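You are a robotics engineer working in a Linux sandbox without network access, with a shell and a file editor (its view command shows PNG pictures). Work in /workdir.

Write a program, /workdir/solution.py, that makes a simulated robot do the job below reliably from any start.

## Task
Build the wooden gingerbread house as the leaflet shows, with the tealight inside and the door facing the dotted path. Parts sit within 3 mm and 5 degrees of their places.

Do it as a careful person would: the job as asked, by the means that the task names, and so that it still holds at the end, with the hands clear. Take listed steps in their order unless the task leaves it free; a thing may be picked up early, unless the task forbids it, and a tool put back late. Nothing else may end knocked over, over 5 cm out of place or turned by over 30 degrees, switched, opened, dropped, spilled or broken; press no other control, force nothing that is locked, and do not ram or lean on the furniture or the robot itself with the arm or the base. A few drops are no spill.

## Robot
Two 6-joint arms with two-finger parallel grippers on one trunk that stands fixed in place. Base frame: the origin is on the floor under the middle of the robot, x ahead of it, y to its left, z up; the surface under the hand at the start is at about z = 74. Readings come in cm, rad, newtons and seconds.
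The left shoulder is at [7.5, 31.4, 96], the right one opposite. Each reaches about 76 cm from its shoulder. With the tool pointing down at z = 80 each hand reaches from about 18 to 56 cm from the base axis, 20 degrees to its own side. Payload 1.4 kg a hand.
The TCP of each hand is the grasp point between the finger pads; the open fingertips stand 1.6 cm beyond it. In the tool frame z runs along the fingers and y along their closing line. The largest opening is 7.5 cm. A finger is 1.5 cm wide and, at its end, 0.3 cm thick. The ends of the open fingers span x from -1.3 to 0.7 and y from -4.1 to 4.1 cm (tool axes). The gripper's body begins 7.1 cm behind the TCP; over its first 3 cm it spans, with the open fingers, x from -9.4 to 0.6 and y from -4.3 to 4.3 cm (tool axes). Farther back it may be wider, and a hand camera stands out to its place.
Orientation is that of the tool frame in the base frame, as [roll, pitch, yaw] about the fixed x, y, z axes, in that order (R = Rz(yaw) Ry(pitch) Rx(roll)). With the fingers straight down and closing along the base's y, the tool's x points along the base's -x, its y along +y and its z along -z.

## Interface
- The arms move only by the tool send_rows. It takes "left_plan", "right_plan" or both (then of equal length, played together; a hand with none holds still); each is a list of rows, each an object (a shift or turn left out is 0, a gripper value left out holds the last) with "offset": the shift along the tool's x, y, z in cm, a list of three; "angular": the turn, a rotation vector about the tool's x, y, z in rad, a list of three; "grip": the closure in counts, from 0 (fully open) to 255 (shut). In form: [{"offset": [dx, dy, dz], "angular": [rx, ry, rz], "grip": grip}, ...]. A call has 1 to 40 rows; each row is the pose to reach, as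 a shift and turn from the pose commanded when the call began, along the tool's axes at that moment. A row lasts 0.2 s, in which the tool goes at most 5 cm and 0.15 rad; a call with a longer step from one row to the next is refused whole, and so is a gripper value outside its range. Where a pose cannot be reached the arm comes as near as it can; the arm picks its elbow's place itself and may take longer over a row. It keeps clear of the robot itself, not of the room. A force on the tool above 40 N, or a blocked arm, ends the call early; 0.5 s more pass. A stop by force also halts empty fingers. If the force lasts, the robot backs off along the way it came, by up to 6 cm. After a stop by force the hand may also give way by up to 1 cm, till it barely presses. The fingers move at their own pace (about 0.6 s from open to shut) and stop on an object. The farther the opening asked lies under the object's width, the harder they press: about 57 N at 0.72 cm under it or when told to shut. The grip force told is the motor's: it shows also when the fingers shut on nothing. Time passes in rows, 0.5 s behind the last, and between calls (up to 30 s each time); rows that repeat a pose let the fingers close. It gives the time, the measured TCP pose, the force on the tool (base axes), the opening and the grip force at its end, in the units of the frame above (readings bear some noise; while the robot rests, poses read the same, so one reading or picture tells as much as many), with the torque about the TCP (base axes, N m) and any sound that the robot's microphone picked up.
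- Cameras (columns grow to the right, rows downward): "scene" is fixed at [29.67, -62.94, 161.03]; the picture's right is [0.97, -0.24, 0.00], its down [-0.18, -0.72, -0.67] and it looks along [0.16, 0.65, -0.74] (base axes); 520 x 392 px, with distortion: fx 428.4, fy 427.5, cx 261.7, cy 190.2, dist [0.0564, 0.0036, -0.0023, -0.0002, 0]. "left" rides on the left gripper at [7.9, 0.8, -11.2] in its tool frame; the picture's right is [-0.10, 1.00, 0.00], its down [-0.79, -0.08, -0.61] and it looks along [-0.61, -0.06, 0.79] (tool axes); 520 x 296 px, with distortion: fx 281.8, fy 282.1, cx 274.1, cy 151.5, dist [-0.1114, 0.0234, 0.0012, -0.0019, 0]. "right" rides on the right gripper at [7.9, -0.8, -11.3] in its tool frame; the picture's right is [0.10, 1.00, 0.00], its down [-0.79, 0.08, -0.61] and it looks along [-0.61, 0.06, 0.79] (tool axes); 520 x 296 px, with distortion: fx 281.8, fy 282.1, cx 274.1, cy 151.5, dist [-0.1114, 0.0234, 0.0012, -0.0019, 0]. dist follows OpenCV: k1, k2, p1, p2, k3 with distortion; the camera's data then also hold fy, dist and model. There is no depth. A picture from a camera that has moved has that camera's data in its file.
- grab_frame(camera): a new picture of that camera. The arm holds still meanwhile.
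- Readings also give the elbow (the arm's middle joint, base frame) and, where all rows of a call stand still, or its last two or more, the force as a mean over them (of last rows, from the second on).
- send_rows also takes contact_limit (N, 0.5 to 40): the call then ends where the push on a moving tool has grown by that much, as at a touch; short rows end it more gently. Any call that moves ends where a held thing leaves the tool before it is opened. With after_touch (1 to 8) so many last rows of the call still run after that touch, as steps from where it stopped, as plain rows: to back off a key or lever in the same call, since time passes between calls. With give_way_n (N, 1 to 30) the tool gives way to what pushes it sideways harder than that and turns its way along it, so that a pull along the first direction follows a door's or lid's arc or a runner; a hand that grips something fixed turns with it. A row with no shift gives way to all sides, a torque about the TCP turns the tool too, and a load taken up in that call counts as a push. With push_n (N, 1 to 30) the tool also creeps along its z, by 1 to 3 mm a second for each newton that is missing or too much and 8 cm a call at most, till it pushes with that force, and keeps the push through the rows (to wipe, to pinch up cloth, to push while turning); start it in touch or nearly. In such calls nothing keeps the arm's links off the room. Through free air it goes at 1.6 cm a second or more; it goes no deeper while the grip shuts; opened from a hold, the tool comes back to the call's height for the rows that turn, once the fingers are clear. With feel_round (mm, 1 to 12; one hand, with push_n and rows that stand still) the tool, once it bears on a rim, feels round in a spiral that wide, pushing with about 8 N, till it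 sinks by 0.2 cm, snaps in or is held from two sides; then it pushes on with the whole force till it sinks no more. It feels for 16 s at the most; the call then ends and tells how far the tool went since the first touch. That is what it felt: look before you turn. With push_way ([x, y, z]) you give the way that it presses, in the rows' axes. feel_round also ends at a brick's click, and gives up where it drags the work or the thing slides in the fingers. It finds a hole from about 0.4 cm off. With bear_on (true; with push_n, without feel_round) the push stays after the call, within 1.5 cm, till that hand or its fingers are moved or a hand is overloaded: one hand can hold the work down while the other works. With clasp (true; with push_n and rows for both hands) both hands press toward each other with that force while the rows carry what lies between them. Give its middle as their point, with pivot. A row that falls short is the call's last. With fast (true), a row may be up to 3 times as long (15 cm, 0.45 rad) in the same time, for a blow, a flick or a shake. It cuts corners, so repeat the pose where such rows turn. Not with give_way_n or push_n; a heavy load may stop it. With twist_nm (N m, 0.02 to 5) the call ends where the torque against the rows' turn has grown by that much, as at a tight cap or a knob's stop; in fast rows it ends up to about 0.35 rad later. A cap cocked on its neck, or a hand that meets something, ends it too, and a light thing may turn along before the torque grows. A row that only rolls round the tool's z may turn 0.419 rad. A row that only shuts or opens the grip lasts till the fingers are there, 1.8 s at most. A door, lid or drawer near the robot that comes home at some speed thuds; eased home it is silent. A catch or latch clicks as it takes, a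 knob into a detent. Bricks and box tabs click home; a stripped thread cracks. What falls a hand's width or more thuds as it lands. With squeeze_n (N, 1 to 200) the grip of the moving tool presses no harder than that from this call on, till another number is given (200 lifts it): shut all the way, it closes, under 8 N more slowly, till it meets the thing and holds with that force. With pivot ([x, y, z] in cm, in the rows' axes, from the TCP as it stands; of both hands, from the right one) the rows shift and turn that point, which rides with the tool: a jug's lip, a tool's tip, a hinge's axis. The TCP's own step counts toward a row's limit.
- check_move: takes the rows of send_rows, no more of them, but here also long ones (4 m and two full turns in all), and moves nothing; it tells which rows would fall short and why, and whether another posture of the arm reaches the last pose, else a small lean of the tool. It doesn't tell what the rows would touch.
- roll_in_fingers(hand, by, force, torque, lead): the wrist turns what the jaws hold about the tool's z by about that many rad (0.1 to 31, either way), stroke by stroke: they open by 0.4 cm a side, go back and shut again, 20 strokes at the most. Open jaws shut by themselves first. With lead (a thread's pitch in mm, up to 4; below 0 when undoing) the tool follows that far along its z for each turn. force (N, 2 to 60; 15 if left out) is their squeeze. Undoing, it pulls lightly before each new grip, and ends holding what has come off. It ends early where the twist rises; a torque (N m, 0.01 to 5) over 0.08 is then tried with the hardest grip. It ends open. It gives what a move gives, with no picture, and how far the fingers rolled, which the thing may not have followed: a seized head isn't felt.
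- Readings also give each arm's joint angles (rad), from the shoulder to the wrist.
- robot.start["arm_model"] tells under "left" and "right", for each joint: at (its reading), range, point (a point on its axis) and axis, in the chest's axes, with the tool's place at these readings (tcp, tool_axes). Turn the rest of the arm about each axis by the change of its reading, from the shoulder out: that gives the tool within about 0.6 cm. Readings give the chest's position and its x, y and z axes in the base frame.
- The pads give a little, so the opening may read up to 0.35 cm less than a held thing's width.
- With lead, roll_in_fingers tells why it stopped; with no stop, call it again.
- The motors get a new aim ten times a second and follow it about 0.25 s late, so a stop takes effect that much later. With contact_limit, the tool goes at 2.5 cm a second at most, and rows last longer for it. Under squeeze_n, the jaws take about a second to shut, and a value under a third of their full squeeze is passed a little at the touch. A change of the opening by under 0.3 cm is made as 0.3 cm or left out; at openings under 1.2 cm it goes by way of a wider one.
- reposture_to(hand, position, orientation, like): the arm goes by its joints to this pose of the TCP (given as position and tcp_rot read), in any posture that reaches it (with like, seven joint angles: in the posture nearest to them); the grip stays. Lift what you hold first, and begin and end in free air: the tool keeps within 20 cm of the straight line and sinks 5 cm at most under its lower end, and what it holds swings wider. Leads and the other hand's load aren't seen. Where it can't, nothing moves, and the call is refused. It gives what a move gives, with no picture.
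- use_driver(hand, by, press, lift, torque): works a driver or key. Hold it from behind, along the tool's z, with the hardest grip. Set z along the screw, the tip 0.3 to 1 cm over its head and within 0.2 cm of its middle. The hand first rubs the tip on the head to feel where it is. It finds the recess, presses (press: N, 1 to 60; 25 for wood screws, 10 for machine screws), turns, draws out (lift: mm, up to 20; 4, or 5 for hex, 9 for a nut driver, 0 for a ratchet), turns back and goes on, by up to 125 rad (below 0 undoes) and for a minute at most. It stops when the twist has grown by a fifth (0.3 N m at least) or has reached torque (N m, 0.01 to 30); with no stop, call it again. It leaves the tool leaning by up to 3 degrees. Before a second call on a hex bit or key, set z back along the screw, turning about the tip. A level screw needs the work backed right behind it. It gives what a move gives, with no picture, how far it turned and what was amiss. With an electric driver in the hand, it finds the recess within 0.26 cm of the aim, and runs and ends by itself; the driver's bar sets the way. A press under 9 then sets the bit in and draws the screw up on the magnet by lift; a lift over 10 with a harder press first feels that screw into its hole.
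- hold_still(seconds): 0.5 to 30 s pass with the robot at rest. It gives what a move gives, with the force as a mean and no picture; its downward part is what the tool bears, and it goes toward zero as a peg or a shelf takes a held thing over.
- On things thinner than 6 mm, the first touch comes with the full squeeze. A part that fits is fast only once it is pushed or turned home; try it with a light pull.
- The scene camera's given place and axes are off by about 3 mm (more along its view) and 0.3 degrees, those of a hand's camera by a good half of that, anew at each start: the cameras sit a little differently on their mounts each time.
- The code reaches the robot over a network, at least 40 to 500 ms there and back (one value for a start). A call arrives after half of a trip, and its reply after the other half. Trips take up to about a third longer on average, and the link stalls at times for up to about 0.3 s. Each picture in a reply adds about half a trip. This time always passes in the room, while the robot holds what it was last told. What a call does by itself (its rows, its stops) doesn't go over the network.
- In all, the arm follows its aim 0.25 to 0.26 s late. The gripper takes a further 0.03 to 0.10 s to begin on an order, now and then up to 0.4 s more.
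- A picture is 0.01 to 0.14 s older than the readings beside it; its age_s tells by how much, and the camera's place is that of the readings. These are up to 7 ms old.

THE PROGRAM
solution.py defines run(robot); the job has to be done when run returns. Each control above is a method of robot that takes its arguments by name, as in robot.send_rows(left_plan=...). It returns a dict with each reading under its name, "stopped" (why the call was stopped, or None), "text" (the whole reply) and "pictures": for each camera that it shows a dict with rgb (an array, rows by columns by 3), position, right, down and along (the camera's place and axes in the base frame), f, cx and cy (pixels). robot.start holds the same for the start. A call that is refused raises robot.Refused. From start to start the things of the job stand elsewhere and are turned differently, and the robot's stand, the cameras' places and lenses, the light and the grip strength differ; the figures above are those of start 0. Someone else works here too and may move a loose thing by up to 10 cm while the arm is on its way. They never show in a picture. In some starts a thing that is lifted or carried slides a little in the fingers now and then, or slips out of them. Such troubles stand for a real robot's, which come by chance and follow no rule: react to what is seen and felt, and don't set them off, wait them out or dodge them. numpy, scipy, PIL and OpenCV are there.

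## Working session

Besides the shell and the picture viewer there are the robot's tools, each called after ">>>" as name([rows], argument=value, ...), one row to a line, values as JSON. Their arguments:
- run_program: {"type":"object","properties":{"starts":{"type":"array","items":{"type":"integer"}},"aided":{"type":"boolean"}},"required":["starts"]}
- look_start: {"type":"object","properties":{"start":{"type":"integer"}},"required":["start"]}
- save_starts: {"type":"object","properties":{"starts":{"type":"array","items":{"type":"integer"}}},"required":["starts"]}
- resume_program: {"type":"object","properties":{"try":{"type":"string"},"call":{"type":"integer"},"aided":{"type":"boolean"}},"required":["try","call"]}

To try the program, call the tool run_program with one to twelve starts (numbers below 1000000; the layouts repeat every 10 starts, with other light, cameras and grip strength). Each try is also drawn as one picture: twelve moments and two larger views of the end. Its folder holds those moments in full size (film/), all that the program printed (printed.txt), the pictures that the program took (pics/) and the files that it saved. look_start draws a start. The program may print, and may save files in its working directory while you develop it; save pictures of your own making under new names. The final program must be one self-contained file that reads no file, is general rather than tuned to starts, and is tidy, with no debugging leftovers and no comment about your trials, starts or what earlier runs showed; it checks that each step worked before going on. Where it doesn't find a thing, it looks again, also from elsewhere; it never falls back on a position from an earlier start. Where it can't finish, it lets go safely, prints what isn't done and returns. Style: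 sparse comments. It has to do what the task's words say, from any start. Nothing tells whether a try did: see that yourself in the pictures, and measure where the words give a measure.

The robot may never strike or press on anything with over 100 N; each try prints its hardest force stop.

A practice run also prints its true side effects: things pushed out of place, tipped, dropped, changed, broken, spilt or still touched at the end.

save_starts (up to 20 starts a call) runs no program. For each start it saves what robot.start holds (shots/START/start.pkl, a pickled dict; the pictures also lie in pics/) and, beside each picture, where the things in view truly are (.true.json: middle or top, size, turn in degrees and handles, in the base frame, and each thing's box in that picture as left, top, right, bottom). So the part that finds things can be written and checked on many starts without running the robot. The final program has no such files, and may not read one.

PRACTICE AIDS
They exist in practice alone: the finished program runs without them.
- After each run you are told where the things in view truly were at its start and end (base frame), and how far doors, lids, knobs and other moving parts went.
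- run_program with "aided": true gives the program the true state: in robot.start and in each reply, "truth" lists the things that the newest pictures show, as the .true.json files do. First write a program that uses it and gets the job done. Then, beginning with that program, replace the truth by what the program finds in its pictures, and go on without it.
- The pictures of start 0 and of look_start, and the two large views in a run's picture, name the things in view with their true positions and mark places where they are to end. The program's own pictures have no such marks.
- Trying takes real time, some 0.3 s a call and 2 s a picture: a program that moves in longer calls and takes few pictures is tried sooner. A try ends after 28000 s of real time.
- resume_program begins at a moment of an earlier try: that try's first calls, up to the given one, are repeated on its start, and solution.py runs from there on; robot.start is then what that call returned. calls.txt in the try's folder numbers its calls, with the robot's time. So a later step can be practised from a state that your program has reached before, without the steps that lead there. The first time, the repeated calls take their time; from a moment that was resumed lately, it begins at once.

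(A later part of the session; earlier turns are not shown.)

```bash
cd /workdir && cat src/a_geom.py src/b_render.py src/c_models.py
```

```text
import contextlib
import functools
import itertools

import cv2
import numpy as np
from scipy.sparse.csgraph import dijkstra
from scipy.spatial import ConvexHull
from scipy.spatial.transform import Rotation

# Lengths are in cm; a pose is a 4 x 4 matrix.
DEG = np.pi / 180
EX, EY, EZ = np.eye(3)
norm = np.linalg.norm
chance = np.random.default_rng(0)


def unit(v):
    return np.asarray(v, float) / norm(v)


def skew(v):
    return np.array([[0, -v[2], v[1]], [v[2], 0, -v[0]], [-v[1], v[0], 0]])


def turn(vector):
    return cv2.Rodrigues(np.asarray(vector, float))[0]


def turn_of(R):
    return Rotation.from_matrix(R[:3, :3]).as_rotvec()


def pose(R=np.eye(3), p=(0, 0, 0)):
    T = np.eye(4)
    T[:3, :3], T[:3, 3] = R, p
    return T


def shift(x=0, y=0, z=0):
    return pose(p=(x, y, z))


def spin(axis, degrees):
    return pose(turn(np.multiply(axis, degrees * DEG)))


def inv(T):
    return pose(T[:3, :3].T, -T[:3, :3].T @ T[:3, 3])


def apply(T, points):
    return np.asarray(points) @ T[:3, :3].T + T[:3, 3]


def gap(A, B):
    """Shift and turn, in base axes, that lead from pose B to pose A."""
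    return np.r_[A[:3, 3] - B[:3, 3], turn_of(A[:3, :3] @ B[:3, :3].T)]


def offset(A, B):
    """Shift and turn of pose B from pose A, in the axes of A."""
    T = inv(A) @ B
    return np.r_[T[:3, 3], turn_of(T)]


def sizes(six):
    return np.multiply(six, [1, 1, 1, DEG, DEG, DEG])


def within(goal, T, tolerance, share=1.):
    return (abs(offset(goal, T)) < share * sizes(tolerance)).all()


def nudged(T, step):
    return pose(turn(step[3:]) @ T[:3, :3], T[:3, 3] + step[:3])


def heading(T):
    return np.arctan2(T[1, 0], T[0, 0]) / DEG


def lean(T):
    return np.arccos(np.clip(T[2, 2], -1, 1)) / DEG


# ---------------------------------------------------------------- drawing known shapes

class Block:
    """The convex hull of some points."""

    def __init__(self, points, colour, paint=(), hole=None):
        hull = ConvexHull(np.array(points, float))
        planes = hull.equations[np.unique(hull.equations.round(4), axis=0, return_index=True)[1]]
        self.corners, self.normals, self.offsets = hull.points[hull.vertices], planes[:, :3], -planes[:, 3]
        self.colour, self.paint, self.hole = colour, paint, hole

    def cast(self, origin, R, rays):
        room = self.offsets - self.normals @ origin
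        front = room < 0
        if not front.any():
            return np.zeros(0, int), np.zeros(0), np.zeros((0, 3))
        near = (self.normals @ R / room[:, None]).astype(np.float32)
        entry = near[front] @ rays
        first = entry.min(0)
        hit = np.flatnonzero(first > np.maximum((near[~front] @ rays).max(0), 1e-4))
        return hit, 1 / first[hit], self.normals[front][entry[:, hit].argmin(0)]

    def distance(self, points):
        return (points @ self.normals.T - self.offsets).max(-1)


class Turned:
    """A cone, cylinder or ball about an upright axis: radius squared = a + b z + c z z."""

    def __init__(self, z0, z1, r0, r1, colour, paint=(), hole=None, at=(0, 0), belly=None):
        heights = [z0, (z0 + z1) / 2, z1]
        radii = np.array([r0, belly or (r0 + r1) / 2, r1])
        self.square, self.span = np.polyfit(heights, radii ** 2, 2), (z0, z1)
        self.centre, r = np.array([*at, 0.]), radii.max()
        self.corners = self.centre + list(itertools.product((-r, r), (-r, r), self.span))
        self.colour, self.paint, self.hole = colour, paint, hole

    def cast(self, origin, R, rays):
        (c, b, a), (z0, z1) = self.square, self.span
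        (x, y, z), (dx, dy, dz) = origin - self.centre, R @ rays
        A = dx * dx + dy * dy - c * dz * dz
        B = x * dx + y * dy - (c * z + b / 2) * dz
        with np.errstate(all='ignore'):
            side = (-B - np.sqrt(B * B - A * (x * x + y * y - a - b * z - c * z * z))) / A
            height = z + side * dz
            side[~((height >= z0) & (height <= z1) & (side > 0))] = np.inf
            end = z1 if z > z1 else z0
            cap = (end - z) / dz
            inside = (x + cap * dx) ** 2 + (y + cap * dy) ** 2 <= a + b * end + c * end * end
            cap[~(inside & (cap > 0) & (not z0 < z < z1))] = np.inf
        hit = np.flatnonzero(np.minimum(side, cap) < np.inf)
        depth, flat = np.minimum(side, cap)[hit], (cap < side)[hit]
        normal = np.c_[x + depth * dx[hit], y + depth * dy[hit], -b / 2 - c * (z + depth * dz[hit])]
        normal[flat] = EZ if z > z1 else -EZ
        return hit, depth, normal / (norm(normal, axis=1)[:, None] + 1e-9)

    def distance(self, points):
        x, y, z = np.moveaxis(points - self.centre, -1, 0)
        level = np.clip(z, *self.span)
        radial = np.hypot(x, y) - np.sqrt(np.maximum(np.polyval(self.square, level), 0))
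        return np.maximum(radial, np.maximum(z - self.span[1], self.span[0] - z))


def box(x, y, z, colour, **more):
    return Block(list(itertools.product(x, y, z)), colour, **more)


def ball(z, r, colour, **more):
    return Turned(z - r, z + r, 0, 0, colour, belly=r, **more)


class Lens:
    FINE = 2
    known = {}

    def __init__(self, picture):
        self.size = picture['rgb'].shape[:2]
        self.K = np.array([[picture['f'], 0, picture['cx']], [0, picture['fy'], picture['cy']], [0, 0, 1]])
        self.dist = np.array(picture['dist'], float)
        # Scattered sample points keep straight edges from snapping to the pixel grid.
        grid = np.mgrid[:self.size[0] * self.FINE, :self.size[1] * self.FINE][::-1]
        spots = (grid + .5 + np.random.default_rng(0).uniform(-.5, .5, grid.shape)) / self.FINE - .5
        self.grid = self.rays(spots.reshape(2, -1).T).T.reshape(3, *grid.shape[1:]).astype(np.float32)

    @classmethod
    def of(cls, picture):
        key = (picture['f'], picture['cx'], picture['cy'], *picture['dist'])
        if key not in cls.known:
            cls.known[key] = cls(picture)
        return cls.known[key]

    def rays(self, pixels):
        flat = cv2.undistortPoints(np.reshape(pixels, (-1, 1, 2)).astype(float), self.K, self.dist)[:, 0]
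        return np.c_[flat, np.ones(len(flat))]

    def pixels(self, points):
        depth = np.maximum(points[..., 2], .05)
        x, y = np.clip(points[..., 0] / depth, -1.6, 1.6), np.clip(points[..., 1] / depth, -1.2, 1.2)
        k1, k2, p1, p2 = self.dist[:4]
        r = x * x + y * y
        gain = 1 + k1 * r + k2 * r * r
        u = x * gain + 2 * p1 * x * y + p2 * (r + 2 * x * x)
        v = y * gain + 2 * p2 * x * y + p1 * (r + 2 * y * y)
        return np.stack([self.K[0, 0] * u + self.K[0, 2], self.K[1, 1] * v + self.K[1, 2]], -1)

    def window(self, points, margin):
        """Rows and columns of the fine grid that hold these points."""
        spots = (self.pixels(points) + .5) * self.FINE
        limit = np.array(self.size[::-1]) * self.FINE
        (x0, y0), (x1, y1) = np.clip([spots.min(0) - margin, spots.max(0) + margin], 0, limit).astype(int)
        return (y0, y1, x0, x1) if points[:, 2].max() > .5 else (0, 0, 0, 0)


def draw(lens, camera, bodies, window=None):
    """Colour, depth and body number on the lens's fine grid; bodies are (solids, pose)."""
    shape = lens.grid.shape[1:]
    colour, depth = np.empty((*shape, 3), np.float32), np.full(shape, 1e3, np.float32)
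    colour[:] = CLOTH
    owner = np.full(shape, -1, np.int16)
    top, bottom, left, right = window or (0, shape[0], 0, shape[1])
    for number, (solids, T) in enumerate(bodies):
        eye = inv(T) @ camera
        origin, R = eye[:3, 3], eye[:3, :3]
        for solid in solids:
            y0, y1, x0, x1 = lens.window((solid.corners - origin) @ R, 6)
            y0, y1, x0, x1 = max(y0, top), min(y1, bottom), max(x0, left), min(x1, right)
            if y1 <= y0 or x1 <= x0:
                continue
            rays = lens.grid[:, y0:y1, x0:x1].reshape(3, -1)
            hit, far, normal = solid.cast(origin, R, rays)
            at = (y0 + hit // (x1 - x0)) * shape[1] + x0 + hit % (x1 - x0)
            seen = far < depth.ravel()[at]
            hit, far, at, shade = hit[seen], far[seen], at[seen], .76 + .24 * (normal @ T[2, :3])[seen]
            tint = np.tile(np.float32(solid.colour), (len(hit), 1))
            if solid.paint or solid.hole:
                way = R @ rays[:, hit]
                spot = (origin[:, None] + way * far).astype(np.float32)
                for covers, dye in solid.paint:
                    tint[covers(*spot)] = dye
                if solid.hole:
                    inside, dye = solid.hole
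                    back = np.where(way[2] < 0, solid.corners[:, 2].min(), solid.corners[:, 2].max())
                    mouth = inside(*spot[:2])
                    tint[mouth] = dye
                    keep = ~(mouth & inside(*(spot + way * (back - spot[2]) / way[2])[:2]))
                    far, at, shade, tint = far[keep], at[keep], shade[keep], tint[keep]
            colour.reshape(-1, 3)[at], depth.ravel()[at], owner.ravel()[at] = tint * shade[:, None], far, number
    return colour, depth, owner


# ---------------------------------------------------------------- the kit and the hand
# Each shape stands on z = 0. The house's origin lies under the ring, with y toward its back.

CLOTH, SNOW, ICING, DARK = (84, 102, 105), (190, 178, 160), (200, 190, 172), (52, 50, 48)
RED, GREEN, YELLOW, BROWN, WOOD = (130, 25, 24), (35, 68, 41), (200, 153, 48), (126, 74, 38), (155, 118, 70)
FLOOR, HALF_WIDTH, HALF_LENGTH, APEX, SLOPE = 1.6, 4.5, 5., 10.6, 40
FIR_PEGS, LAMP_PEG = [(7.11, -9.91), (-7.11, -9.91)], (-3, -11)
SIDES = (1, -1)


def stroke(x, z, a, b, r):
    (ax, az), (dx, dz) = a, np.subtract(b, a)
    t = np.clip(((x - ax) * dx + (z - az) * dz) / (dx * dx + dz * dz), 0, 1)
    return np.hypot(x - ax - t * dx, z - az - t * dz) < r


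def disc(height, r, dye):
    return lambda x, y, z: np.hypot(x, z - height) < r, dye


def bands(heights, half, dye):
    return lambda x, y, z: (abs(z[:, None] - heights) < half).any(1), dye


def windows(cx, cz, hx, hz, frame):
    def panes(x, y, z):
        u, v = abs(abs(x) - cx), abs(z - cz)
        return (np.minimum(u, v) > .075) & (u < hx - frame) & (v < hz - frame)

    return [(lambda x, y, z: (abs(abs(x) - cx) < hx) & (abs(z - cz) < hz), ICING), (panes, YELLOW)]


def beads(first, count, r, dye):
    return lambda x, y, z: np.hypot(abs(abs(x[:, None]) - first - 1.61 * np.arange(count)).min(1), z - .745) < r, dye


def plate(outline, **more):
    return Block([(x, y, z) for x, z in outline for y in (-.3, .3)], BROWN, **more)


def post(sx, sy):
    def stripes(x, y, z):
        end, side = sy * y > 5.93, sx * x > 5.42
        u = np.where(end, -sy * (x - sx * 4.765), sx * (y - sy * 5.265))
        return (end | side) & (abs(u) < .6) & (abs(z - 4.365) < 2.715) & ((z - .626 * u - .34) % 1.104 < .52)

    def upright(x, y, **more):
        return box(np.multiply(x, sx), np.multiply(y, sy), (FLOOR, 7.6), SNOW, **more)

    return [upright((4.1, 5.43), (4.6, 5.94), paint=[(stripes, RED)]), upright((3.6, 4.1), (5.4, 5.93)),
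            upright((4.9, 5.42), (4.1, 4.6)), upright((3.6, 4.1), (4.1, 4.6))]


def base_shape():
    def dots(cx, cy):
        return lambda x, y, z: np.hypot(x - cx, abs(y - cy) - 1.6) < .63

    slab = [(sx * (7.5 + r * np.cos(a)), sy * (7.75 + r * np.sin(a)) - 2.75, z)
            for sx in SIDES for sy in SIDES for a in np.linspace(0, np.pi / 2, 5)
            for r, z in ((2.28, 0), (2.52, .25), (2.52, FLOOR - .16), (2.36, FLOOR))]
    return [Block(slab, SNOW, [(dots(.4, -8.4), RED), (dots(-.4, -10), GREEN)]),
            Turned(FLOOR, 2.15, 2.34, 2.34, RED, hole=(lambda x, y: np.hypot(x, y) < 2, (92, 18, 17))),
            *(Turned(*span, .4, r, (175, 135, 80), at=at) for at in (*FIR_PEGS, LAMP_PEG)
              for span, r in (((FLOOR, 2.81), .4), ((2.81, 2.96), .25))),
            *(solid for sx in SIDES for sy in SIDES for solid in post(sx, sy))]


def gable_shape(paint):
    def tab(half, length):
        return [(side * u, 0, v) for side in SIDES
                for u, v in ((half, -.2), (half, length - .3), (.58 * half, length))]

    icing = (lambda x, y, z: stroke(abs(x), z, (0, 9.68), (3.22, 7), .14), ICING)
    tabs = [apply(shift(z=APEX), tab(.29, 1.7))]
    tabs += [apply(shift(z=APEX) @ spin(EY, side * SLOPE) @ shift(side * 2.88), tab(.475, 1.1)) for side in SIDES]
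    return [plate([(-4.05, 0), (4.05, 0), (4.05, 7.2), (0, APEX), (-4.05, 7.2)], paint=[icing] + paint),
            *(plate(points[:, ::2]) for points in tabs)]


def snowflake(x, y, z):
    spot = z - 7 + 1j * x
    spot = abs(spot) * np.exp(1j * abs((np.angle(spot) + np.pi / 6) % (np.pi / 3) - np.pi / 6))
    return stroke(spot.real, spot.imag, (0, 0), (.97, 0), .07) | stroke(spot.real, spot.imag, (.55, 0), (.8, .25), .07)


def arch(r, dye):
    return lambda x, y, z: (np.hypot(x, np.maximum(z - 3.35, 0)) < r) & (z > .3), dye


def scallops(x, y, z):
    u = np.where(x > 1.4, x - 1.71, x + .1)
    return (z > .59) & ((u > -.05) & (abs(np.hypot(u, y % 1.725 - .8625) - .8625) < .1) | (x > 3.33))


DOOR = [disc(7, .82, ICING), disc(7, .56, YELLOW), arch(1.45, ICING), arch(1.15, RED),
        disc(3.27, .74, (60, 60, 35)), disc(3.27, .35, RED)]
KNOB, FLAME = (50, 110, 55), (205, 140, 50)
SHAPES = {
    'base': base_shape(),
    'holder': [box((-11.2, 11.2), (-4.2, 4.2), (0, .8), (70, 50, 25)),
               *(box((-11.2, 11.2), y, (0, 2.2), WOOD) for y in ((-4.22, -2.85), (-1.97, 1.97), (2.85, 4.22)))],
    'tealight': [Turned(0, 1.7, 1.87, 1.88, (180, 160, 118)), Turned(1.7, 2.22, .31, .4, FLAME),
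                 Turned(2.22, 3.6, .4, .03, FLAME, belly=.25)],
    'side wall': [plate([(side * x, z) for side in SIDES for x, z in ((4.35, 0), (4.54, .25), (4.54, 6.2))],
                        paint=windows(1.77, 3.26, 1.11, 1.39, .26) + [beads(0, 3, .27, ICING), beads(.8, 2, .2, RED)])],
    'window gable': gable_shape(windows(0, 3.37, 1.71, 1.52, .24) + [(snowflake, ICING)]),
    'door gable': gable_shape(DOOR) + [box((-1.57, 1.57), (-.6, .6), (5.05, 5.33), ICING)],
    'roof panel': [box((-4.1, 4.1), (-6.9, 6.9), (0, .6), BROWN, paint=[(scallops, ICING)],
                       hole=(lambda x, y: (abs(x + 1.7) < .565) & (abs(abs(y) - 5) < .35), (40, 26, 18))),
                   Turned(.6, 1.6, .94, .91, KNOB), Turned(1.6, 2.4, .91, 0, KNOB, belly=.78)],
    'ridge bar': [box((-1.2, 1.2), (-6.6, 6.6), (0, 1.05), SNOW,
                      hole=(lambda x, y: np.hypot(x, abs(y) - 5) < .45, (90, 78, 55))),
                  Turned(1.05, 2.35, .48, .48, SNOW), Turned(2.35, 2.5, .48, .36, SNOW),
                  *(Turned(1.05, 1.33, .36, 0, RED, at=(0, y), belly=.29) for y in (-3.4, -2.1, 2.1, 3.4))],
    'chimney': [Turned(0, 2.58, 1.09, 1.09, RED, paint=[bands((.63, 1.33, 2.03), .1, (185, 150, 135))]),
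                Turned(2.58, 2.95, 1.27, 1.29, SNOW), Turned(2.95, 3.3, 1.29, .48, SNOW, belly=1.04)],
    'fir': [Turned(0, 1.73, 1.12, 1.05, (50, 32, 20)), Turned(1.73, 3.21, 1.6, .77, GREEN),
            Turned(3.21, 4.65, 1.3, .52, GREEN), Turned(4.65, 6.2, .9, .03, GREEN)],
    'lamp post': [Turned(0, 1.6, 1.07, 1.07, (105, 20, 24)), Turned(1.6, 2.05, 1.11, .61, SNOW),
                  Turned(2.05, 5, .61, .61, SNOW, paint=[bands((2.5, 3.3, 4.1), .135, RED)]),
                  ball(5.33, .87, YELLOW)],
}


def finger_shape(side):
    sections = [(1.6, -.65, .55, 0, .29, .29), (-1.03, -2.87, .53, .06, .77, .6), (-4.6, -6.15, .56, .55, 2.23, 1.5)]
    rings = [[(back, side * inner, z), (front, side * inner, z), (front, side * outer, z), (back, side * heel, z)]
             for z, back, front, inner, outer, heel in sections]
    return [Block(rings[0] + rings[1], DARK), Block(rings[1] + rings[2], DARK)]


FINGERS = [finger_shape(side) for side in SIDES]
WRIST = [box((-9.4, .7), (-4.3, 4.3), (-10, -6), DARK), Turned(-20, -10, 2.9, 2.9, DARK, at=(-4.4, 0)),
         box((-2, 10), (-2.3, 2.3), (-14, -9.8), DARK)]
KNUCKLES = [[box((-9.4, .6), (0, side * 2.3), (-7.1, -4.6), DARK)] for side in SIDES]
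SHELF = Block(list(itertools.product((-15, 16.5), (-43, 43), (84, 91.5))), DARK)


def hand_balls(width, lens):
    """Centres and radii of balls that fill the hand, in the tool's axes."""
    balls = [(x, y, -8.5, 1.6) for x in np.linspace(-8, -.8, 4) for y in np.linspace(-2.9, 2.9, 4)]
    balls += [(-4.4, 0, -12, 3.1), (-4.4, 0, -16.6, 3.6), (1.5, 0, -12.5, 1.2), (4.5, 0, -12.5, 1.2)]
    balls += [(*apply(lens, (0, 0, -1.2)), 1.9)]
    for side in SIDES:
        balls += [(x, side * (width / 2 + 1.15), -5.8, 1.3) for x in np.linspace(-8.2, -.6, 5)]
        for z in (1.44, 1.05, .55, -.1, -.8, -1.6, -2.4, -3.2, -4):
            back, inner, outer = (np.interp(z, (-4.6, -1.03, 1.6), column)
                                  for column in ((-6.15, -2.87, -.65), (.55, .06, 0), (2.23, .77, .29)))
            r = (outer - inner) / 2
            count = int((.55 - back - 2 * r) / max(1.8 * r, .5)) + 2
            balls += [(x, side * (width / 2 + inner + r), z, r) for x in np.linspace(back + r, .55 - r, count)]
    return np.array(balls)
```

```bash
cd /workdir && cat src/d_fit.py src/e_kin.py
```

```text
# ---------------------------------------------------------------- fitting shapes to pictures

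OPPONENT = np.float32([[.5, 1.1, .6], [.5, -1.1, .6], [.5, 0, -1.2]]) / np.float32(SNOW)[:, None]
PROFILE = np.arange(-3, 3.1, .5)
# An edge as drawn, or with a shadow on one of its sides.
SHADOWS = np.float32([1 + 0 * PROFILE, .75 + .25 * np.tanh(PROFILE), .75 - .25 * np.tanh(PROFILE)])


class Frame:
    """A pose that may be known only roughly."""

    def __init__(self, T, spread=None):
        self.T = T
        self.loosen(spread)

    def loosen(self, spread, prior=None):
        """Spread is in the frame's own axes: six sizes in cm and degrees, a covariance, or none."""
        if np.ndim(spread) == 1:
            spread = np.diag(sizes(spread) ** 2)
        self.prior = self.T if prior is None else prior
        self.cover, self.stiff = spread, None if spread is None else np.linalg.inv(spread)

    def step(self, by):
        self.T = self.T @ nudged(np.eye(4), by)

    def moved(self):
        return offset(self.prior, self.T)


def placed(chain):
    T = np.eye(4)
    for frame in chain:
        T = T @ frame.T
    return T


class Body:
    """Solids at the end of a chain of frames; one that isn't tracked only hides others."""

    def __init__(self, solids, *chain, tracked=True, margin=0):
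        self.solids, self.chain, self.tracked, self.margin = solids, chain, tracked, margin
        self.edges = self.matched = 0

    @property
    def T(self):
        return placed(self.chain)

    @property
    def share(self):
        return self.matched / max(self.edges, 1)

    def corners(self):
        return apply(self.T, np.vstack([solid.corners for solid in self.solids]))


class View:
    def __init__(self, picture, *chain):
        self.picture, self.lens, self.chain = picture, Lens.of(picture), chain
        self.rgb = picture['rgb'].astype(np.float32)
        self.tones = self.rgb @ OPPONENT

    @property
    def T(self):
        return placed(self.chain)

    def pixels(self, points):
        return self.lens.pixels(apply(inv(self.T), points))


def sampled(image, spots):
    spots = spots.astype(np.float32)
    return cv2.remap(image, spots[..., 0], spots[..., 1], cv2.INTER_LINEAR, borderMode=cv2.BORDER_REPLICATE)


class Edges:
    """The colour edges that the tracked bodies should show in a view, each with its profile."""

    def __init__(self, view, bodies, most=350):
        self.view, self.bodies, fine, camera = view, bodies, Lens.FINE, view.T
        corners = np.vstack([body.corners() for body in bodies if body.tracked])
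        window = y0, y1, x0, x1 = view.lens.window(apply(inv(camera), corners), 16)
        self.owner = np.zeros(0, int)
        if min(y1 - y0, x1 - x0) < 24:
            return
        drawn = draw(view.lens, camera, [(body.solids, body.T) for body in bodies], window)
        colour, depth, owner = (layer[y0:y1, x0:x1] for layer in drawn)
        tones = cv2.transform(colour, OPPONENT.T)
        soft = cv2.GaussianBlur(tones, (0, 0), .9 * fine)

        size = np.ones((1, 3), np.float32)
        steps = [cv2.transform(cv2.absdiff(tones[:-1, :-1], other), size) > .42
                 for other in (tones[1:, :-1], tones[:-1, 1:])]
        row, col = np.nonzero((steps[0] | steps[1])[7:-7, 7:-7])
        row, col = row + 7, col + 7
        down = steps[0][row, col]
        nearer = depth[row + down, col + ~down] < depth[row, col]
        front = row + (down & nearer), col + (~down & nearer)
        tracked = np.array([body.tracked for body in bodies] + [False])
        cells = (row // 4 * 1000 + col // 4) * len(tracked) + owner[front]
        keep = np.random.default_rng(0).permutation(np.unique(cells, return_index=True)[1])
        keep = keep[tracked[owner[front][keep]]]
        keep = np.concatenate([keep[owner[front][keep] == n][:most] for n in range(len(bodies))])
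        if not len(keep):
            return
        spot = np.c_[col + ~down / 2, row + down / 2][keep]
        far, owner = depth[front][keep], owner[front][keep]

        around = spot[:, None] + np.array(list(itertools.product((-2, 0, 2), repeat=2)))
        gx, gy = (sampled(soft, around + e) - sampled(soft, around - e) for e in np.eye(2))
        a, b = (gx * gx - gy * gy).sum((1, 2)), 2 * (gx * gy).sum((1, 2))
        angle = np.arctan2(b, a) / 2
        normal = np.c_[np.cos(angle), np.sin(angle)]
        profiles = sampled(soft, spot[:, None] + fine * PROFILE[:, None] * normal[:, None])[:, None] * SHADOWS[..., None]
        level = profiles[..., 0].mean(2)
        profiles -= profiles.mean(2, keepdims=True)
        strength = norm(profiles, axis=(2, 3)) + 1e-3
        good = (np.hypot(a, b) > .7 * (gx * gx + gy * gy).sum((1, 2))) & (strength[:, 0] > .3)
        if not good.any():
            return
        self.owner, self.normal, self.strength = owner[good], normal[good], strength[good, 0]
        self.profiles, self.contrast = (profiles / strength[..., None, None])[good], (strength / level)[good]
        self.spot = (spot[good] + (x0, y0) + .5) / fine - .5
        self.local = apply(camera, view.lens.rays(self.spot) * far[good, None])
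        for n in np.unique(self.owner):
            self.local[self.owner == n] = apply(inv(bodies[n].T), self.local[self.owner == n])

    def points(self):
        poses = np.array([body.T for body in self.bodies])[self.owner]
        return np.einsum('nij,nj->ni', poses[:, :3, :3], self.local) + poses[:, :3, 3]

    def match(self, reach):
        """Looks along each edge's normal, up to reach pixels, for its profile."""
        here = self.view.pixels(self.points())
        moves = np.arange(-reach, reach + .1, .5)
        line = np.arange(PROFILE[0] - reach, PROFILE[-1] + reach + .1, .5)
        strip = sampled(self.view.tones, here[:, None] + line[:, None] * self.normal[:, None])
        pieces = np.lib.stride_tricks.sliding_window_view(strip, len(PROFILE), axis=1)
        sums = pieces.sum(3)
        overlap = np.einsum('nmcp,nkpc->nkm', pieces, self.profiles, optimize=True)
        power = np.einsum('nmcp,nmcp->nm', pieces, pieces) - (sums ** 2).sum(2) / len(PROFILE)
        wanted = np.maximum(self.contrast[..., None] * np.clip(sums[:, None, :, 0] / len(PROFILE), .2, 1), .15)
        alike = overlap / np.sqrt(np.maximum(power, 0)[:, None] + (.15 * wanted) ** 2)
        score = alike * np.clip(2 * overlap / wanted, 0, 1) - .15 * (moves / reach) ** 2 - [[0], [.1], [.1]]
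        index, shadow = np.arange(len(here)), score.max(2).argmax(1)
        alike, score = alike[index, shadow], score[index, shadow]
        best = np.clip(score.argmax(1), 1, len(moves) - 2)
        before, peak, after = (alike[index, best + k] for k in (-1, 0, 1))
        move = moves[best] + .25 * np.clip((after - before) / np.maximum(2 * peak - before - after, 1e-4), -2, 2)
        self.goal = here + move[:, None] * self.normal
        inside = ((self.goal > 2) & (self.goal < np.array(self.view.lens.size[::-1]) - 3)).all(1)
        self.weight = np.clip((score[index, best] - .55) / .3, 0, 1) * np.minimum(self.strength, 1.2) * inside

    def misses(self):
        return ((self.view.pixels(self.points()) - self.goal) * self.normal).sum(1)

    def slopes(self, frames, way=None):
        """How each edge moves in the picture as each frame shifts and turns in its own axes."""
        points, way = self.points(), self.normal if way is None else way
        here = self.view.pixels(points)
        pull = np.stack([((self.view.pixels(points + .01 * e) - here) * way).sum(1) / .01 for e in np.eye(3)], 1)
        J = np.zeros((len(points), len(frames), 6))
        chains = [(self.view.chain, -1, slice(None))]
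        chains += [(self.bodies[n].chain, 1, self.owner == n) for n in np.unique(self.owner)]
        for chain, sign, mine in chains:
            for k, frame in enumerate(chain):
                if frame in frames:
                    T = placed(chain[:k + 1])
                    both = np.c_[pull[mine] @ T[:3, :3], np.cross(points[mine] - T[:3, 3], pull[mine]) @ T[:3, :3]]
                    J[mine, frames.index(frame)] += sign * both
        return J.reshape(len(points), -1)

    def likeness(self, frame, steps, width):
        """Counts, for each of many steps of a frame, the edges that would meet their like in the picture."""
        motion = np.stack([self.slopes([frame], way) for way in np.eye(2)], 1)
        some = np.random.default_rng(0).permutation(np.flatnonzero(motion.any((1, 2))))[:200]
        if not len(some):
            return 0
        spots = self.spot[some] + (steps @ motion[some].reshape(-1, 6).T).reshape(len(steps), -1, 2)
        tones, across = cv2.GaussianBlur(self.view.tones, (0, 0), width / 2), width * self.normal[some]
        seen = sampled(tones, spots + across) - sampled(tones, spots - across)
        wanted = self.profiles[some, 0, -3] - self.profiles[some, 0, 2]
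        wanted /= norm(wanted, axis=1)[:, None] + .1
        return (np.clip((seen * wanted).sum(2) / np.sqrt((seen * seen).sum(2) + .03), 0, 1) ** 2).sum(1)


def edge_sets(views, bodies):
    sets = [Edges(view, bodies) for view in views if any(body.tracked for body in bodies)]
    return [edges for edges in sets if len(edges.owner)]


def hunt(views, bodies, frame, count=2500):
    """Tries many poses of a frame that is too loose for a fit, and keeps the likeliest."""
    sets, rng, steps = edge_sets(views, bodies), np.random.default_rng(0), np.zeros((1, 6))
    scatter = np.linalg.cholesky(np.linalg.inv(frame.stiff)).T
    for size, width in ((1.3, 3.5), (.45, 2.5), (.2, 2), (.08, 1.5)):
        tries = steps[rng.integers(len(steps), size=count)] + size * rng.normal(size=(count, 6)) @ scatter
        steps = np.vstack([steps, tries])
        score = sum(edges.likeness(frame, steps, width) for edges in sets) - .3 * (steps @ frame.stiff * steps).sum(1)
        steps = steps[np.argsort(-score)[:30]]
    frame.step(steps[0])


def fit(views, bodies, rounds=((8, 5), (4, 2.5), (2,))):
    """Moves the loose frames till the bodies' edges lie on those of the pictures."""
    frames = list(dict.fromkeys(f for item in views + bodies for f in item.chain if f.stiff is not None))
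    sets = []
    for reaches in rounds:
        sets = edge_sets(views, bodies)
        for reach in reaches:
            for edges in sets:
                edges.match(reach)
            for scale in (.5 * reach, .25 * reach, .2 * reach):
                settle(frames, sets, scale)
    for n, body in enumerate(bodies):
        body.edges = sum((edges.owner == n).sum() for edges in sets)
        body.matched = sum(((edges.owner == n) & (edges.weight > .1) & (abs(edges.misses()) < 1)).sum()
                           for edges in sets)
    return sets


def settle(frames, sets, scale):
    H, g = np.zeros((6 * len(frames),) * 2), np.zeros(6 * len(frames))
    for k, frame in enumerate(frames):
        mine = slice(6 * k, 6 * k + 6)
        H[mine, mine], g[mine] = frame.stiff, frame.stiff @ frame.moved()
    for edges in sets:
        miss, J = edges.misses(), edges.slopes(frames)
        # Neighbouring edge points err together, so each counts for little.
        weight = edges.weight / (1 + (miss / scale) ** 2) / (1 + scale) ** 2
        H += J.T @ (J * weight[:, None])
        g += J.T @ (miss * weight)
    cover = np.linalg.inv(H)
    for k, (frame, step) in enumerate(zip(frames, (-cover @ g).reshape(-1, 6))):
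        frame.step(step)
        frame.cover = cover[6 * k:6 * k + 6, 6 * k:6 * k + 6]


# ---------------------------------------------------------------- the arms' geometry

JOINTS = [0, 1, 3, 4, 5, 6]
SQUARE = np.array([0, 0, 1, 1, 1, 0]) * np.pi / 2
DOWN = np.diag([-1., 1, -1])


def about(axis, angle):
    K, angle = skew(axis), np.asarray(angle)[..., None, None]
    return np.eye(3) + np.sin(angle) * K + (1 - np.cos(angle)) * (K @ K)


def aimed(yaw=0, pitch=0, roll=0, twist=0):
    """A hand that points down, then leans ahead by pitch and to its left by roll."""
    return spin(EZ, yaw) @ spin(EY, -pitch) @ spin(EX, roll) @ spin(EZ, twist) @ pose(DOWN)


class Linkage:
    """Both ways between joint angles and tool poses, for whole arrays of them."""

    def __init__(self, start, side):
        model = start['arm_model'][side]
        T = pose(np.transpose(start['chest axes']), start['chest position'])
        points, axes = [], []
        for k, angle in zip(JOINTS, SQUARE):
            point, axis = np.array(model['point'][k]), unit(model['axis'][k])
            points.append(apply(T, point))
            axes.append(T[:3, :3] @ axis)
            R = turn(axis * (angle - model['at'][k]))
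            T = T @ pose(R, point - R @ point)
        flat = np.array([1, 0, 1])
        self.range = np.array(model['range'])[JOINTS]
        self.sign = np.sign([axes[0][2], axes[4][0], axes[5][2]])
        self.foot = points[0]
        wrist = np.array([points[5][0], points[3][1], points[4][2]])
        self.links = np.diff([*points[:4], wrist], axis=0) * flat
        self.hand = DOWN @ (apply(T, model['tcp']) - wrist) * flat

    def frames(self, q):
        """The places of foot, shoulder, elbow, wrist and hand joint, and the links' turns."""
        q = np.moveaxis(np.asarray(q) - SQUARE, -1, 0)
        swing = about(EZ, self.sign[0] * q[0])
        turns = [swing] + [swing @ about(EY, angle) for angle in np.cumsum(q[1:4], axis=0)]
        steps = [R @ link for R, link in zip(turns, self.links)]
        places = self.foot + np.cumsum([0 * steps[0]] + steps, axis=0)
        turns.append(turns[-1] @ about(EX, self.sign[1] * q[4]))
        turns.append(turns[-1] @ about(EZ, self.sign[2] * q[5]) @ DOWN)
        return places, turns

    def tool(self, q):
        places, turns = self.frames(q)
        T = np.zeros(turns[-1].shape[:-2] + (4, 4))
        T[..., :3, :3], T[..., :3, 3], T[..., 3, 3] = turns[-1], places[-1] + turns[-1] @ self.hand, 1
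        return T

    def joints(self, T):
        """Elbow up; not a number where the pose is too far."""
        R = T[..., :3, :3]
        wrist = T[..., :3, 3] - R @ self.hand - self.foot
        swing = np.arctan2(wrist[..., 1], wrist[..., 0])
        M = about(EZ, -swing) @ R @ DOWN
        pitch = np.arctan2(M[..., 0, 2], M[..., 2, 2])
        roll, twist = -np.arcsin(np.clip(M[..., 1, 2], -1, 1)), np.arctan2(M[..., 1, 0], M[..., 1, 1])
        first, upper, fore, last = self.links[:, 2] + 1j * self.links[:, 0]
        span = wrist[..., 2] + 1j * np.hypot(wrist[..., 0], wrist[..., 1]) - first - last * np.exp(1j * pitch)
        with np.errstate(invalid='ignore'):
            bend = np.arccos((abs(span) ** 2 - abs(upper) ** 2 - abs(fore) ** 2) / (2 * abs(upper * fore)))
            elbow = bend - np.angle(fore / upper)
            shoulder = np.angle(span / (upper + fore * np.exp(1j * elbow)))
        q = [self.sign[0] * swing, shoulder, elbow, pitch - shoulder - elbow, self.sign[1] * roll, self.sign[2] * twist]
        return np.stack(q, -1) + SQUARE

    def slopes(self, q):
        T = self.tool(q)
        return np.transpose([gap(moved, T) / 1e-4 for moved in self.tool(q + 1e-4 * np.eye(6))])
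```

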